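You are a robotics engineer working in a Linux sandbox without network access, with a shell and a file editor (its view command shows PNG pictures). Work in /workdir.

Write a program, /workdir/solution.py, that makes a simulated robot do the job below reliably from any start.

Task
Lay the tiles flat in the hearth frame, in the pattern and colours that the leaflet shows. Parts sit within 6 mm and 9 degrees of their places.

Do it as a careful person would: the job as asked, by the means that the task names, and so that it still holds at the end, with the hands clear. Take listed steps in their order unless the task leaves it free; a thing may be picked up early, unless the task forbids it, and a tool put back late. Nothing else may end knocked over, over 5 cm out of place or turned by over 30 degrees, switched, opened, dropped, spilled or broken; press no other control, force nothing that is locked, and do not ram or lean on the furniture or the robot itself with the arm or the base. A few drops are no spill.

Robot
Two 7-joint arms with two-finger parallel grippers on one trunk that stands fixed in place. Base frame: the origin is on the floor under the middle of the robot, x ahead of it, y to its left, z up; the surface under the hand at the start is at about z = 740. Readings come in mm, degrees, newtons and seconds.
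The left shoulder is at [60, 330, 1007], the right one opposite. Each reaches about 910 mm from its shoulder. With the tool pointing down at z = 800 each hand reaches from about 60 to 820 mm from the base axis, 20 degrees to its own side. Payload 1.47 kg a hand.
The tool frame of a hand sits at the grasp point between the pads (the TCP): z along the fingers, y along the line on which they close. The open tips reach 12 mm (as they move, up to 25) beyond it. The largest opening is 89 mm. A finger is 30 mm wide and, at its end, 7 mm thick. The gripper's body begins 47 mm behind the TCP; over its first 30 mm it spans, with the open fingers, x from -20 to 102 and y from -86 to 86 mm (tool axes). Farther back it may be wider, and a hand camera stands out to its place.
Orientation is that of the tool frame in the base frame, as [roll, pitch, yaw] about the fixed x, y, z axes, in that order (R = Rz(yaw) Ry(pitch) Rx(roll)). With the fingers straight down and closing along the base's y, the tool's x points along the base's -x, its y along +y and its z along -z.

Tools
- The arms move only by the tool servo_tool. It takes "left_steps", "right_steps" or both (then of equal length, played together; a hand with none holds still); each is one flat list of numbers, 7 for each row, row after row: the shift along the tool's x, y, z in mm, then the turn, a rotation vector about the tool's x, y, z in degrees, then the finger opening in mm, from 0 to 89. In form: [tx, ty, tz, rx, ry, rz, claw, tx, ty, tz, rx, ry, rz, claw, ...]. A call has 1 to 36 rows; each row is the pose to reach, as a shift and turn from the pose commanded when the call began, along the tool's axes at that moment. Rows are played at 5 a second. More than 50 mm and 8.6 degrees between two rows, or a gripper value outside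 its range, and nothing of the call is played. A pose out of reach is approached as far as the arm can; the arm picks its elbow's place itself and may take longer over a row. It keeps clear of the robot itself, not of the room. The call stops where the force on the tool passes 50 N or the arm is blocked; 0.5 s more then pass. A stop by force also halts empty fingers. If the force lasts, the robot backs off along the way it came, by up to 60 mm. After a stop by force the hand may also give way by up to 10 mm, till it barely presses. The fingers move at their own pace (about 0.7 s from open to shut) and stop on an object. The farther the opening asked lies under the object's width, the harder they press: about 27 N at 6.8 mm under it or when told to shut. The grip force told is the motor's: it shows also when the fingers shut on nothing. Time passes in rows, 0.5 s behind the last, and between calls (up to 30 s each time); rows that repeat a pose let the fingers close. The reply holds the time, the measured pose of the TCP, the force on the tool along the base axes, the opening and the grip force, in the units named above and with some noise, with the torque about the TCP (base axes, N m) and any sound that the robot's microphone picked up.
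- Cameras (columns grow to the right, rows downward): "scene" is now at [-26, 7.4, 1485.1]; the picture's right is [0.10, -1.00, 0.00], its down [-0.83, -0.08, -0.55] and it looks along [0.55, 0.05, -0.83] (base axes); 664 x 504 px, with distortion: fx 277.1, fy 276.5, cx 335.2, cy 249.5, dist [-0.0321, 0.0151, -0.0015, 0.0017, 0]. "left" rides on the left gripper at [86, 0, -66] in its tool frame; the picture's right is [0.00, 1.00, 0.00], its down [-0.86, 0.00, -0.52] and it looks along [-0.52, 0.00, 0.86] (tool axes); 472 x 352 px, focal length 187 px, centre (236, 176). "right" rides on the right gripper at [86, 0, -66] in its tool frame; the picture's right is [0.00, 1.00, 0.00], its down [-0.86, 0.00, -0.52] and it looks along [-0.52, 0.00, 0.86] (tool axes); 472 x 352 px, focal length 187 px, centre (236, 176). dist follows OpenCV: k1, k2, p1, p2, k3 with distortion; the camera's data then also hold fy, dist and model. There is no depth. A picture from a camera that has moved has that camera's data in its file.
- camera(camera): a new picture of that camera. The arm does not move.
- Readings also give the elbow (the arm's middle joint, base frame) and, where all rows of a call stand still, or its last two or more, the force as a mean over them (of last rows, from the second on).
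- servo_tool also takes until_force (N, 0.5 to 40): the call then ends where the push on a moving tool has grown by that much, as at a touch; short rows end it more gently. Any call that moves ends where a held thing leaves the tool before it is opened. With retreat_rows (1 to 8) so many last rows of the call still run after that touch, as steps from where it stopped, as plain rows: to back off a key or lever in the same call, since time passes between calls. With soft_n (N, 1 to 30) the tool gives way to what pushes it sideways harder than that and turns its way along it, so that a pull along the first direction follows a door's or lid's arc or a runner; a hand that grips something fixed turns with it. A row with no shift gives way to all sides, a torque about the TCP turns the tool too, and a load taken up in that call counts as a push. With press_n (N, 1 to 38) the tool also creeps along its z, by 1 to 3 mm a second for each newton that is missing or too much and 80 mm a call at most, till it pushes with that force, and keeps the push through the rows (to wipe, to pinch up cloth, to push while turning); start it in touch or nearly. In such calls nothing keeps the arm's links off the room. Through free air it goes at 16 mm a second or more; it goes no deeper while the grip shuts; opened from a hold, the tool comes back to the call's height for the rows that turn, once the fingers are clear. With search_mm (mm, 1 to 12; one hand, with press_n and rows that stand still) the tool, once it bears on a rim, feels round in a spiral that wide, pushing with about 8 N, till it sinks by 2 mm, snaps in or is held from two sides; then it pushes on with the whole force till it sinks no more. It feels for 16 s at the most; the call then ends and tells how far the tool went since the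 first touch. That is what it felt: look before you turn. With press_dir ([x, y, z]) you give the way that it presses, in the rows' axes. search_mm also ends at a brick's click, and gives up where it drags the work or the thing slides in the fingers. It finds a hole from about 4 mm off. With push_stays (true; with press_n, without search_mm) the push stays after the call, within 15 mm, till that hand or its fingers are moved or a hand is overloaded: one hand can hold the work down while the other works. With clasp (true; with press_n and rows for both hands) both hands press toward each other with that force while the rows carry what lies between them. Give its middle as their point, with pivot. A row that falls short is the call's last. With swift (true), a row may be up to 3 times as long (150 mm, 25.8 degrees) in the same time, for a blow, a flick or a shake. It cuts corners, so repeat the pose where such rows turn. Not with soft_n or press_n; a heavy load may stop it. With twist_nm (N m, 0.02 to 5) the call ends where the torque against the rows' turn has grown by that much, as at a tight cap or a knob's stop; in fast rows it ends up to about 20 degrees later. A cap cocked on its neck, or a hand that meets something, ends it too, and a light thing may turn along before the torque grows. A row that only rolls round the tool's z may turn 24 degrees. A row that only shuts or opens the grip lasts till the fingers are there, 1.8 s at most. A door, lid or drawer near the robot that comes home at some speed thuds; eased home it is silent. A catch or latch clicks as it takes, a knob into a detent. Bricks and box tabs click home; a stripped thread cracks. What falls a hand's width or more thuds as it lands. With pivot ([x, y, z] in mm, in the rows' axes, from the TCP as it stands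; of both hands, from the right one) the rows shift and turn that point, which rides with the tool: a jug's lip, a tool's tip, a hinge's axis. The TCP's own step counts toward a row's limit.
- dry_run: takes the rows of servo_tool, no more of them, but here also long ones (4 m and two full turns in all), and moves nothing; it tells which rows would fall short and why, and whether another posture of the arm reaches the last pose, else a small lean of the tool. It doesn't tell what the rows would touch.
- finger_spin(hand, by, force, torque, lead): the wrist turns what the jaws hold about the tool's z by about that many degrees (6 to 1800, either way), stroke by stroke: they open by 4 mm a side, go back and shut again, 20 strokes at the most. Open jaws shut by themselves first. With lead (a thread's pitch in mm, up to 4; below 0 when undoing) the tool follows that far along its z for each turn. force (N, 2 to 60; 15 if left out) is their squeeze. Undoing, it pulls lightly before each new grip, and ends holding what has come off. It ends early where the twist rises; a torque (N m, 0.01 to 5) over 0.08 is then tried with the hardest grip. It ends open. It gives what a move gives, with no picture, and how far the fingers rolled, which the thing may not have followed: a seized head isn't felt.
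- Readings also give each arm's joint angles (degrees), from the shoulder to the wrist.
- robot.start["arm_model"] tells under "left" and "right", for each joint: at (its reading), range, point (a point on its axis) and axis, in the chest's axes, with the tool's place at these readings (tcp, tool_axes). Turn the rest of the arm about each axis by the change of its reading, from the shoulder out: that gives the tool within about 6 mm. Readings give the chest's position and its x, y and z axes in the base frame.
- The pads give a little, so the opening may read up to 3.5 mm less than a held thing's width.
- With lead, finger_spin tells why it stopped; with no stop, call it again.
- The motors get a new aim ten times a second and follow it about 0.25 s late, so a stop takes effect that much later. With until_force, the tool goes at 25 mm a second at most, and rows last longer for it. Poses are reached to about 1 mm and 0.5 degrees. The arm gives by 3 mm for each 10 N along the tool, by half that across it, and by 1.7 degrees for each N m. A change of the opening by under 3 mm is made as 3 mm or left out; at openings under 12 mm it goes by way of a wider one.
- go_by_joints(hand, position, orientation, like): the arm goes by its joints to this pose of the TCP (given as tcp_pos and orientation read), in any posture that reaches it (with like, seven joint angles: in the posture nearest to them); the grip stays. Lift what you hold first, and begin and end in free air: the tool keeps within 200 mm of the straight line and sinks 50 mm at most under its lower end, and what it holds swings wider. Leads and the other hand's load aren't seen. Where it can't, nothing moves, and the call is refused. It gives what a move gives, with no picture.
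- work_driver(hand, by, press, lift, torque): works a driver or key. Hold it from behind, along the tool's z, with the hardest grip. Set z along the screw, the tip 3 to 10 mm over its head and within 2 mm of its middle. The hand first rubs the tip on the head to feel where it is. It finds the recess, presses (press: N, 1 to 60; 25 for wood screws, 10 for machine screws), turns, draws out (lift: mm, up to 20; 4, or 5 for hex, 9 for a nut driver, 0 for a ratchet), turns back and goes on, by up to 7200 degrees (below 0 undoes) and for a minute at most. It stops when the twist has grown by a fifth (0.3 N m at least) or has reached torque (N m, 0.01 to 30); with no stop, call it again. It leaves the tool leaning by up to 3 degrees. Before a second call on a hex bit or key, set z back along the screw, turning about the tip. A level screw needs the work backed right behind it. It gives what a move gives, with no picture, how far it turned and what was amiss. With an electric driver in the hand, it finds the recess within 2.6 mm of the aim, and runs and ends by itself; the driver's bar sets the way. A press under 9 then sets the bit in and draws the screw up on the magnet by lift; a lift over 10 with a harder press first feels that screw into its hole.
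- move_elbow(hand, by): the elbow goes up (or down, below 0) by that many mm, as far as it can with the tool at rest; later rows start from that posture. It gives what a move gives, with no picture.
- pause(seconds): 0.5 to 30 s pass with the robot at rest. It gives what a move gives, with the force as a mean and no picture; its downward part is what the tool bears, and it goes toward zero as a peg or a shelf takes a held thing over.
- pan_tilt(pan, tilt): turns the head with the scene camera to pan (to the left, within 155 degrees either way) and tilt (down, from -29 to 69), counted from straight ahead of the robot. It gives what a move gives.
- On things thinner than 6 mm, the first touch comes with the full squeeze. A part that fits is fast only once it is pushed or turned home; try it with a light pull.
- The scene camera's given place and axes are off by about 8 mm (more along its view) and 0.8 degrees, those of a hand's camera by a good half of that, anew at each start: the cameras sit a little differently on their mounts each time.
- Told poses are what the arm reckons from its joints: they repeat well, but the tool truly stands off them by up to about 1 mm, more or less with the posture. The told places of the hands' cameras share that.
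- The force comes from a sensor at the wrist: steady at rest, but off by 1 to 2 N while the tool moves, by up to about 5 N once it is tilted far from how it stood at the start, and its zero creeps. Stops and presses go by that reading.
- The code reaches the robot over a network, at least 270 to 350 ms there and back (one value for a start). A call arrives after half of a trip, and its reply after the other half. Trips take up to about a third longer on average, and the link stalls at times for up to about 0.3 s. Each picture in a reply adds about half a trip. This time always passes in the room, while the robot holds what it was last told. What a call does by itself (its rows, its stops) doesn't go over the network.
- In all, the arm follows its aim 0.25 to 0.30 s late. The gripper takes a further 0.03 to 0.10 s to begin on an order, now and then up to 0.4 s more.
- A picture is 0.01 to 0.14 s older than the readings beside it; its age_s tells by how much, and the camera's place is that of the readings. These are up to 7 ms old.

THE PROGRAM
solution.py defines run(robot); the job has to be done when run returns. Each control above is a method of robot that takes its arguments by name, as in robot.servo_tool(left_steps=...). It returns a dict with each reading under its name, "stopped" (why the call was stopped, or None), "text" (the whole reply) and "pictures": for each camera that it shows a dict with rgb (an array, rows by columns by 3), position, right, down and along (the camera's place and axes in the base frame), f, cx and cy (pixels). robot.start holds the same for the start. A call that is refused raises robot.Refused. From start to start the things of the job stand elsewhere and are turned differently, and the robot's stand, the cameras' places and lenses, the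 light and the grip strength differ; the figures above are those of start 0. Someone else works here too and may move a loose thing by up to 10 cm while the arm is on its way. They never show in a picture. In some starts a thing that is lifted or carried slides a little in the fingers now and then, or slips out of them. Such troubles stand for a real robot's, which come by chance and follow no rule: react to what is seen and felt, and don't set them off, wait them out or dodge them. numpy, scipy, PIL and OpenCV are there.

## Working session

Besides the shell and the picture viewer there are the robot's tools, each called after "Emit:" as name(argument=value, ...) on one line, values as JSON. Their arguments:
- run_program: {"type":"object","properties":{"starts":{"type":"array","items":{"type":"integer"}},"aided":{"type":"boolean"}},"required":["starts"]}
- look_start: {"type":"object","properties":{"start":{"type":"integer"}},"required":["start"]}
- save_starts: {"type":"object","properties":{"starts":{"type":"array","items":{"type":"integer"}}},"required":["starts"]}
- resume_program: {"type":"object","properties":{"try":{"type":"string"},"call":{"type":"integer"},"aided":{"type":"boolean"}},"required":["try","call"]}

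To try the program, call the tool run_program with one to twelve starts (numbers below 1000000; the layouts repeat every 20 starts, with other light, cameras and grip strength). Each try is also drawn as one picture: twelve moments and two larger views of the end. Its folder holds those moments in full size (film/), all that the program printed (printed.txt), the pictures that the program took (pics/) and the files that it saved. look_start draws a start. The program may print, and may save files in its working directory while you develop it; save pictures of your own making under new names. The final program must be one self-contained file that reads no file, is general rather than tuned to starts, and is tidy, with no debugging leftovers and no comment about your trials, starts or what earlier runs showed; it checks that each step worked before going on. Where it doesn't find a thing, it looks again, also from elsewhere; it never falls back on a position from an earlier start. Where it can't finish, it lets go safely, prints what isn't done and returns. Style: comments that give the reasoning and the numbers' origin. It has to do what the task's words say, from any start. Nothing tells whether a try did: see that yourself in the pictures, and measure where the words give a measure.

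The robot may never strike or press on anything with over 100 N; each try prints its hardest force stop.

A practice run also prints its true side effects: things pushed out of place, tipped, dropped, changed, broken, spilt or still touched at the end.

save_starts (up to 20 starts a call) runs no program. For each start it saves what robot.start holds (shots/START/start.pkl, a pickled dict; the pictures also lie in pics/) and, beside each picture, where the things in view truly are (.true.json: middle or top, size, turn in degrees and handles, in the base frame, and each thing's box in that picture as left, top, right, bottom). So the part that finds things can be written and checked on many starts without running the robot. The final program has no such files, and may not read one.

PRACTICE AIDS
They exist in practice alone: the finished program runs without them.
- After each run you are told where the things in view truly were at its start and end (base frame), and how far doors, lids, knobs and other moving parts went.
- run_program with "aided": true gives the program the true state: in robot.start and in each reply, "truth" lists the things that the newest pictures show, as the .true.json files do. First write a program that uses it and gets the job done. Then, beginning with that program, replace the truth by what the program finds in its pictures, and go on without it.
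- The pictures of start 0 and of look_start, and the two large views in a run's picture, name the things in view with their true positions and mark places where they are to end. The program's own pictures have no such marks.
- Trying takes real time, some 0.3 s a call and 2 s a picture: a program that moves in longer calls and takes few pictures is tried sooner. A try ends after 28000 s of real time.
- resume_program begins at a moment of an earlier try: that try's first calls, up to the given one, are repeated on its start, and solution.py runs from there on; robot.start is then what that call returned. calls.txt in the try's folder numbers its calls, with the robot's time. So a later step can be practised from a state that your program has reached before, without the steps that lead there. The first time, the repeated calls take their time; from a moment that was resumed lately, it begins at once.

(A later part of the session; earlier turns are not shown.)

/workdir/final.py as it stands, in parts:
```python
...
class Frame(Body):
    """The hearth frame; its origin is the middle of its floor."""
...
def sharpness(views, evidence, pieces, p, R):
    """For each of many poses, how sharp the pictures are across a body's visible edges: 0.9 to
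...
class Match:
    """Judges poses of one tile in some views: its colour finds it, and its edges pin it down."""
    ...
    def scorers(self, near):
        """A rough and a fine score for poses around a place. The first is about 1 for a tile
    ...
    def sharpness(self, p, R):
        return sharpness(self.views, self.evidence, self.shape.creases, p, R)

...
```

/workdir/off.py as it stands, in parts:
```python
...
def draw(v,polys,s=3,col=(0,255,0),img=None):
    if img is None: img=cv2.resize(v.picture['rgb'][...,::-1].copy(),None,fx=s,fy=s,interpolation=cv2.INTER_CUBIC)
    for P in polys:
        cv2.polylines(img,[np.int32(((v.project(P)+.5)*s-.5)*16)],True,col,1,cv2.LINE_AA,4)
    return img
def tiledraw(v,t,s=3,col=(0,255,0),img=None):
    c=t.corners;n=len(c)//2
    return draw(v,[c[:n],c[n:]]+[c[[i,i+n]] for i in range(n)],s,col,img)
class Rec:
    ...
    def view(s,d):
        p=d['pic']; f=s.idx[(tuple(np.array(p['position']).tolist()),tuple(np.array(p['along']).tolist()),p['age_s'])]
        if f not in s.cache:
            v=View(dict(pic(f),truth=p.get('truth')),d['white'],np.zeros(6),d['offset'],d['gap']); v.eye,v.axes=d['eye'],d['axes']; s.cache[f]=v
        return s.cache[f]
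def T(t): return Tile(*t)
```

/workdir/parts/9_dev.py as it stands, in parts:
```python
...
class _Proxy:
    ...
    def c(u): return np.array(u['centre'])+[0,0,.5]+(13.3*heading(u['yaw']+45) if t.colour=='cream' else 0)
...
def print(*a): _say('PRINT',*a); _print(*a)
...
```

View /workdir/v/c.png

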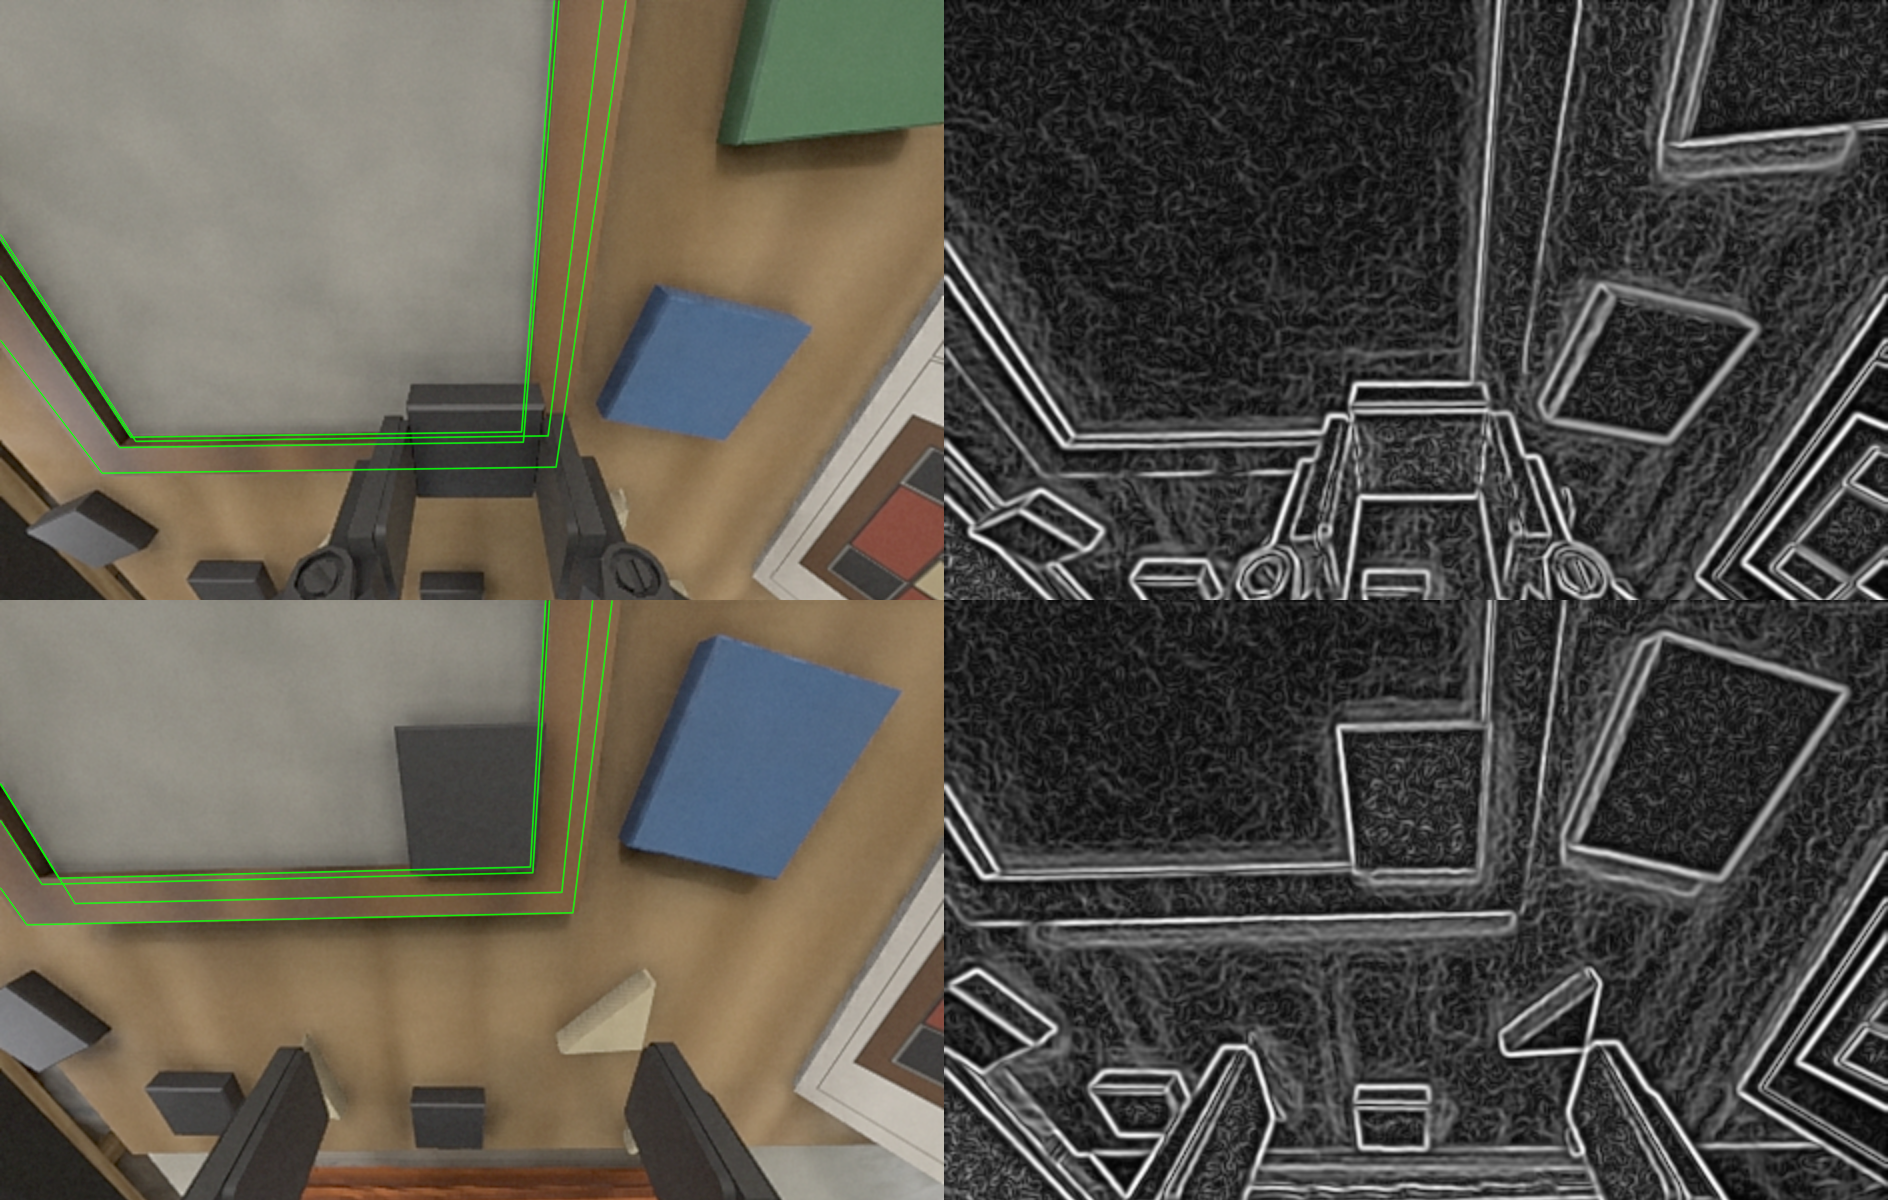

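```bash
cd /workdir && cat > h3.py <<'E'
from off import *
ims=[]
for run,n in (('011_start7',65),('011_start6',105),('011_start12',88),('011_start12',222)):
    R=Rec(run); r=[r for r in R.rec if r['kind']=='hold' and r['n']==n][0]
    v=R.view(r['views'][0]); t=T(r['tile']); S=6
    im=draw(v,[],S); im=np.uint8(255*np.clip(im/255*1.6,0,1)**.7)
    im2=tiledraw(v,t,S,(0,255,255),im.copy()); m=Match(t.colour,[v],Frame(*r['frame']),[T(o) for o in r['others']])
    lk=cv2.cvtColor(cv2.resize(np.uint8(127+127*m.evidence[0][...,0]),None,fx=S,fy=S),cv2.COLOR_GRAY2BGR)
    ims.append(np.vstack([x[960:1620,1160:1640] for x in (im2,lk)]))
    xs=np.arange(-6,4.1,1); P=t.p+xs[:,None]*r['arm'][1][:,0]; A=np.tile(t.R,(len(xs),1,1))
    print(n,m.scorers(t.p)[0](P,A).round(2),m.sharpness(P,A).round(2))
cv2.imwrite('v/c.png',np.hstack(ims))
E
python3 h3.py
```

```text
65 [0.6  0.63 0.66 0.68 0.67 0.64 0.62 0.57 0.54 0.5  0.46] [0.13 0.52 1.32 1.42 0.94 0.79 0.46 0.24 0.23 0.25 0.26]
105 [0.64 0.67 0.71 0.73 0.72 0.69 0.66 0.62 0.59 0.55 0.51] [0.14 0.53 1.28 1.43 0.98 0.86 0.51 0.25 0.22 0.23 0.21]
88 [0.66 0.69 0.72 0.74 0.75 0.74 0.72 0.69 0.66 0.62 0.59] [0.21 0.63 1.11 1.15 0.85 0.86 0.67 0.4  0.25 0.2  0.21]
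222 [0.35 0.37 0.39 0.41 0.42 0.44 0.46 0.46 0.46 0.44 0.43] [0.63 0.47 0.44 0.5  0.59 0.73 0.79 0.81 0.6  0.38 0.47]
```

View /workdir/v/c.png

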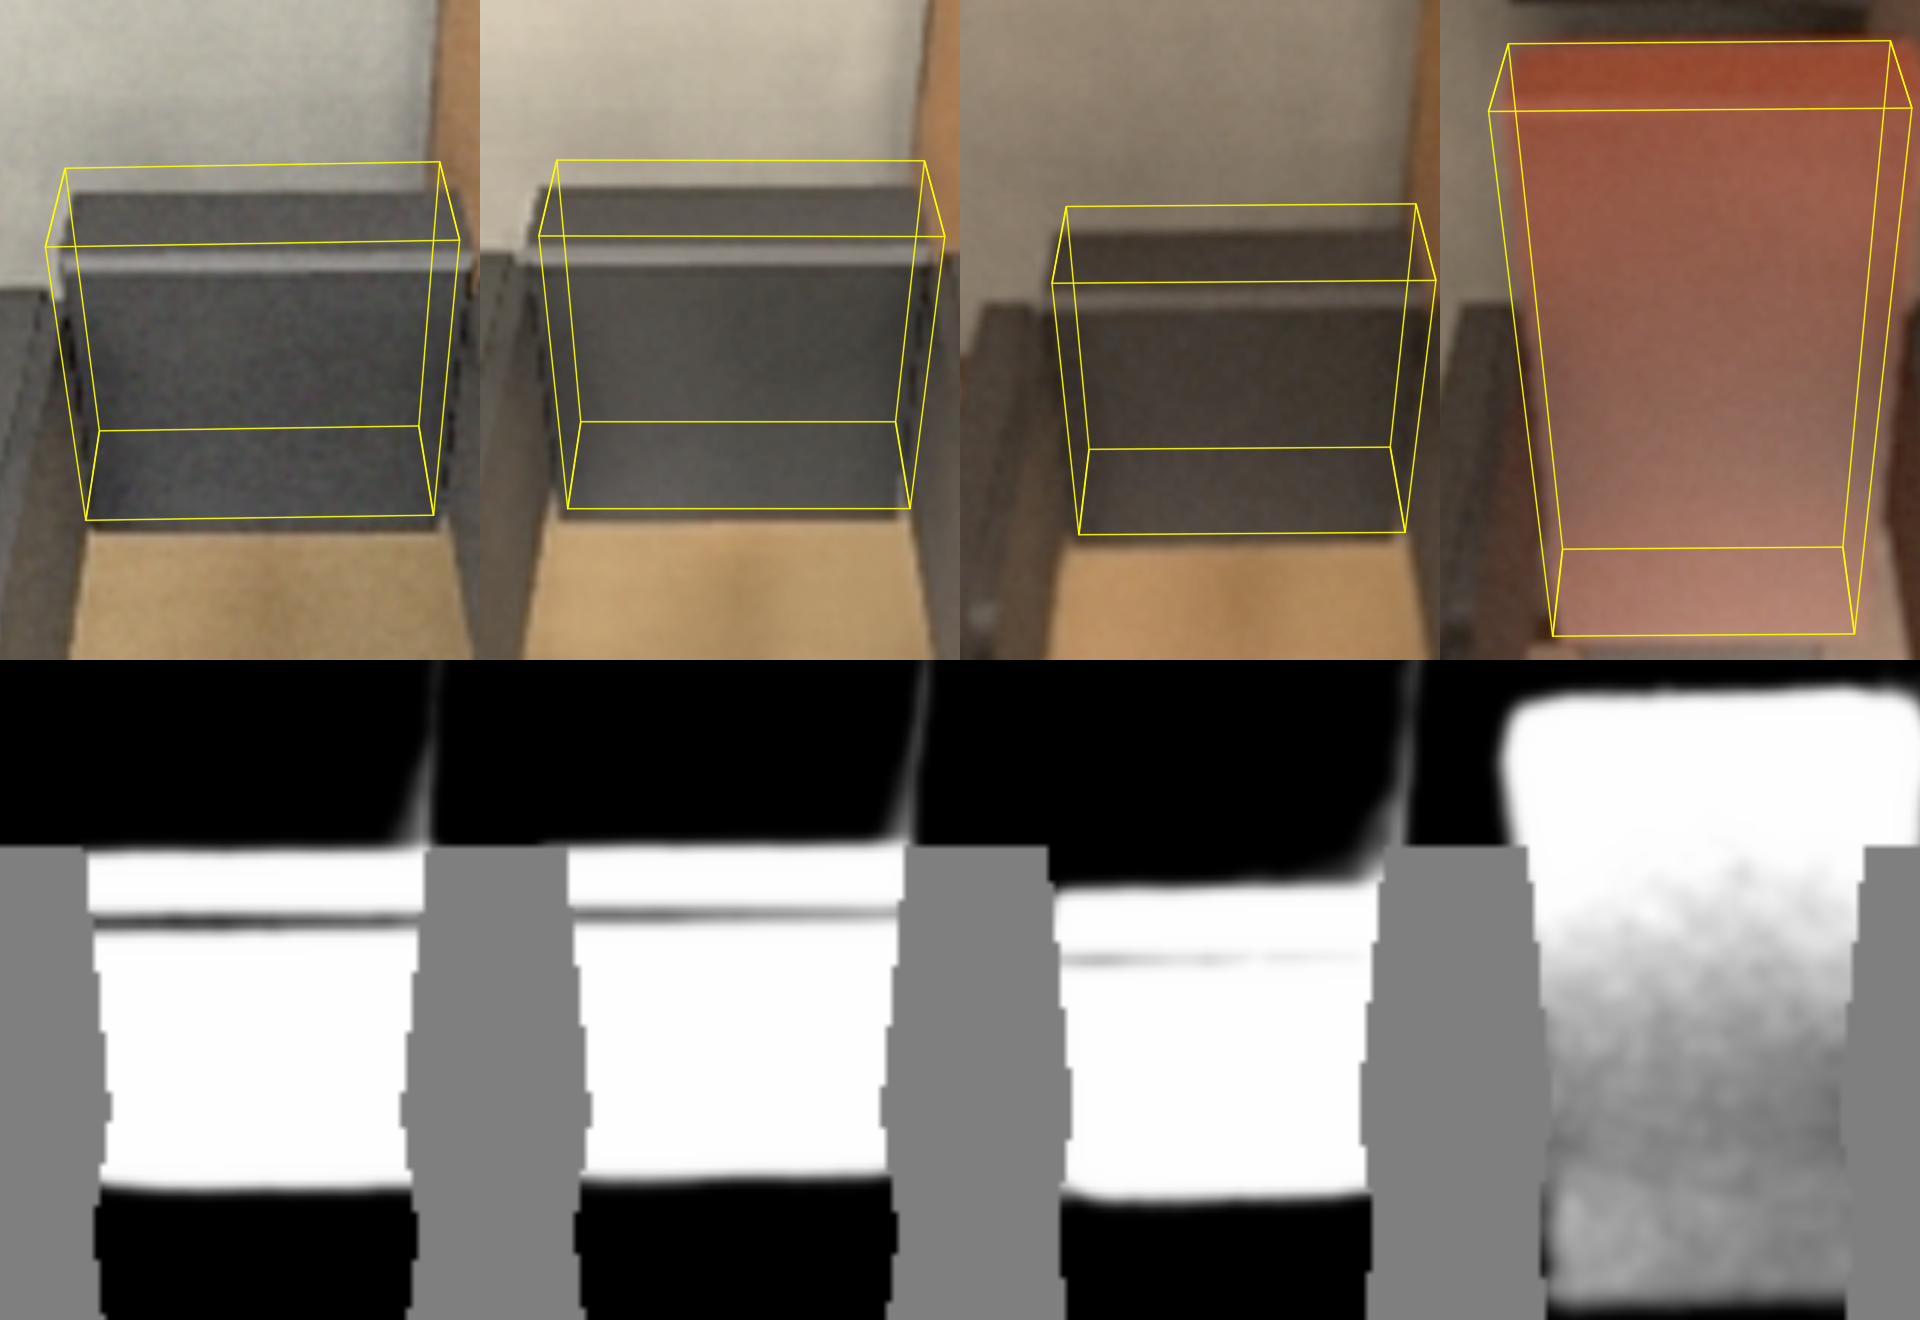

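```bash
cd /workdir && ls && cat mk.sh && cat parts/1_geometry.py
```

```text
__pycache__
aided1.py
c1.py
c2.py
e1.py
ed.py
ev1.py
ev2.py
final.py
h1.py
h2.py
h3.py
he1.py
lab.py
lg.py
mk.sh
mont.py
off.py
parts
parts_v1
pics
pl.py
runs
shots
solution.py
start0
t1.py
t2.py
t3.py
t4.py
t5.py
t6.py
t7.py
tr.sh
truth.py
v
vw.py
#!/bin/sh
cd /workdir; cat parts/[1-4]_*.py > final.py
if [ "$1" = final ]; then cp final.py solution.py; else cat final.py parts/9_dev.py $1 > solution.py; fi
python3 -m py_compile solution.py && wc -l final.py; python3 -m pyflakes final.py 2>/dev/null
"""Lays the hearth mosaic in the leaflet's order: squares, oblongs, triangles, centre.

The head camera finds the frame and reads the centre's colour off the leaflet. Each hand then
feels the frame's floor and calibrates its camera on the rim. From there on one loop runs: look,
choose the next thing to do, do it, check it. Whatever goes amiss ends in a fresh survey.

Lengths are in mm, angles in degrees, forces in N; places are in the base frame.
"""
from collections import namedtuple
from contextlib import suppress
from functools import cached_property, lru_cache
from itertools import product

import cv2
import numpy as np
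from scipy import ndimage
from scipy.optimize import least_squares
from scipy.spatial.transform import Rotation

# Measures of the kit. Heights follow from the table at 740: a 12 mm board, the frame's 13 mm
# slab on it, and 6 mm rails on that. Each hand zeroes its own height on the frame's floor.
TABLE, BOARD, FLOOR, RIM = 740, 752, 765, 771
INNER, OUTER = 83, 98    # half widths of the frame, inside and outside its rails
THICK = 13               # of every tile

# The joints (2 mm) have no room for a finger (7 mm), so a tile is held by its top only. With
# this much the finger tips stay over the rim while the tile stands on the floor.
GRIP_DEPTH = 5.5
UP = np.array([0., 0., 1.])
RANDOM = np.random.default_rng(0)


class Mishap(Exception):
    """A step did not work out; the scene has to be surveyed anew."""


# ---------------------------------------------------------------------------------- geometry

def wrap(angle, period=360):
    return (angle + period / 2) % period - period / 2


def heading(angle):
    """The level unit vector at this angle from x."""
    return np.array([np.cos(np.radians(angle)), np.sin(np.radians(angle)), 0])


def bearing(vector):
    return float(np.degrees(np.arctan2(vector[1], vector[0])))


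def apart(a, b):
    """Distance as seen from above."""
    return np.linalg.norm(np.asarray(a)[..., :2] - np.asarray(b)[..., :2], axis=-1)


def at_height(p, z):
    return np.array([p[0], p[1], z], float)


def turn(vector):
    return Rotation.from_rotvec(vector, degrees=True).as_matrix()


def tilt_of(axis):
    """The level rotation vector that takes the vertical to this axis."""
    hinge = np.cross(UP, axis)
    return hinge / max(np.linalg.norm(hinge), 1e-9) * np.degrees(np.arccos(np.clip(axis[2], -1, 1)))


def lattice(xs, ys, z=0):
    x, y = np.meshgrid(xs, ys, indexing='ij')
    return np.stack([x, y, np.full(x.shape, z)], -1).astype(float)


def ramp(x, zero, one):
    return np.clip((x - zero) / (one - zero), 0, 1)


def rectangle(length, width):
    return np.array([(1, -1), (1, 1), (-1, 1), (-1, -1)]) * [length / 2, width / 2]


def creases(outline, low, high, spacing):
    """A prism's edges in short pieces: for each its middle, its extent, and the normals of the
    two faces that meet in it. A clockwise outline gives a hollow."""
    corners = np.array([at_height(corner, low) for corner in outline])
    sides = np.roll(corners, -1, 0) - corners
    normals, rise = np.cross(sides, UP), (high - low) * UP
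    pieces = []
    for corner, side, normal, before in zip(corners, sides, normals, np.roll(normals, 1, 0)):
        for start, edge, face in ((corner + rise, side, UP), (corner, side, -UP), (corner, rise, before)):
            count = round(np.linalg.norm(edge) / spacing)
            pieces += [(start + edge * (k + .5) / count, edge / count, normal, face) for k in range(count)]
    return np.array(pieces)


class Shape:
    """A tile's prism. Its origin is midway between the two sides that the fingers take (±y)."""

    def __init__(self, name, outline, period):
        self.name, self.period = name, period    # it looks the same after a turn by period
        self.outline = np.array(outline, float)
        self.edges = np.roll(self.outline, -1, 0) - self.outline
        self.normals = self.edges[:, ::-1] * [1, -1] / np.linalg.norm(self.edges, axis=1)[:, None]
        self.corners = np.array([[*c, z] for z in (THICK / 2, -THICK / 2) for c in self.outline])
        self.creases = creases(self.outline, -THICK / 2, THICK / 2, 3.5)
        self.width = np.ptp(self.outline[:, 1])
        self.radius = np.linalg.norm(self.outline, axis=1).max()

    def outside(self, points):
        """How far points lie outside the outline; below 0 inside."""
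        return (points[..., :2] @ self.normals.T - (self.normals * self.outline).sum(1)).max(-1)

    @lru_cache(None)
    def surface(self, spacing):
        """Points spread over all faces, each with its outward normal times its share of area."""
        def cells(length):
            count = max(2, round(length / spacing))
            return (np.arange(count) + .5) / count, length / count

        low, size = self.outline.min(0), np.ptp(self.outline, axis=0)
        (xs, dx), (ys, dy), (zs, dz) = cells(size[0]), cells(size[1]), cells(THICK)
        face = lattice(low[0] + xs * size[0], low[1] + ys * size[1]).reshape(-1, 3)
        share = ramp(self.outside(face), dy / 2, -dy / 2)
        face, area = face[share > 0], share[share > 0, None] * dx * dy
        points = [face + UP * THICK / 2, face - UP * THICK / 2]
        areas = [area * UP, -area * UP]
        for start, edge, normal in zip(self.outline, self.edges, self.normals):
            steps, ds = cells(np.linalg.norm(edge))
            points.append([[*start + s * edge, (z - .5) * THICK] for s in steps for z in zs])
            areas.append([[*normal * ds * dz, 0]] * len(points[-1]))
        return np.vstack(points), np.vstack(areas)


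SHAPES = {
    'black': Shape('square', rectangle(39, 39), 90),
    'red': Shape('oblong', rectangle(80, 39), 180),
    'cream': Shape('triangle', [(26.6, -13.3), (0, 13.3), (-26.6, -13.3)], 360),
    'blue': Shape('blue centre', rectangle(56, 56), 90),
    'green': Shape('green centre', rectangle(56, 56), 90),
}
COUNT = {'black': 4, 'red': 4, 'cream': 4, 'blue': 1, 'green': 1}

# A place of the pattern in the frame's axes: where the leaflet has it, and where it is aimed at.
Slot = namedtuple('Slot', 'colour place aim yaw')


def pattern(centre_colour):
    """The leaflet's pattern in the order of its steps, with joints of 2 mm.

    All but the centre are aimed 1 mm nearer to the rails that they face. That is far inside the
    6 mm allowed, and leaves each later tile at least 3 mm of play to either side.
    """
    def slot(colour, angle, distance, outward, yaw):
        way = heading(angle)
        return Slot(colour, tuple(way * distance), tuple(way * (distance + outward)), yaw)

    corners, sides, root = range(45, 360, 90), range(0, 360, 90), np.sqrt(2)
    return ([slot('black', a, 61.5 * root, root, 0) for a in corners]
            + [slot('red', a, 61.5, 1, a - 90) for a in sides]
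            + [slot('cream', a, 43.3, root, a - 90) for a in corners]
            + [slot(centre_colour, 0, 0, 0, 45)])


class Body:
    """Something rigid at the place p, with the axes R."""

    def __init__(self, p, R):
        self.p, self.R = np.array(p, float), R

    @property
    def yaw(self):
        return bearing(self.R[:, 0])

    def to_base(self, points):
        return np.asarray(points) @ self.R.T + self.p

    def to_local(self, points):
        return (np.asarray(points) - self.p) @ self.R


class Tile(Body):
    def __init__(self, colour, p, R, flat=False):
        super().__init__(p, R)
        self.colour, self.shape = colour, SHAPES[colour]
        self.flat = flat        # it lies level, on the board or on the frame's floor
        self.checked = False    # it was seen from close by since anything last happened to it

    @property
    def corners(self):
        return self.to_base(self.shape.corners)

    @property
    def top(self):
        return self.corners[:, 2].max()

    @property
    def tilt(self):
        return tilt_of(self.R[:, 2] if self.R[2, 2] > 0 else -self.R[:, 2])

    @property
    def on_edge(self):
        return np.linalg.norm(self.tilt) > 55

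    def skin(self):
        return np.vstack([self.to_base(self.shape.surface(2)[0]), self.corners])


class Frame(Body):
    """The hearth frame; its origin is the middle of its floor."""
    CREASES = np.vstack([creases(rectangle(2 * INNER, 2 * INNER)[::-1], 0, RIM - FLOOR, 5),
                         creases(rectangle(2 * OUTER, 2 * OUTER), BOARD - FLOOR, RIM - FLOOR, 5)])

    def __init__(self, p, yaw):
        super().__init__(at_height(p, FLOOR), turn(yaw * UP))

    def ring(self, points):
        """Distance from the middle, as the half width of the square through the points."""
        return abs(self.to_local(points)[..., :2]).max(-1)

    def rails(self):
        rail = lattice([INNER, OUTER], [-OUTER, OUTER], RIM - FLOOR).reshape(-1, 3)
        return [self.to_base(rail @ turn(a * UP).T) for a in range(0, 360, 90)]

    def walls(self):
        """Points along the inside of the rails."""
        wall = lattice([INNER], np.linspace(-INNER, INNER, 84), RIM - FLOOR).reshape(-1, 3)
        return np.vstack([self.to_base(wall @ turn(a * UP).T) for a in range(0, 360, 90)])

    def error(self, tile, place, yaw):
        """How far a tile is from a place given in the frame's axes, in mm and in degrees."""
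        return (float(apart(tile.p, self.to_base(place))),
                abs(wrap(tile.yaw - self.yaw - yaw, tile.shape.period)))
```

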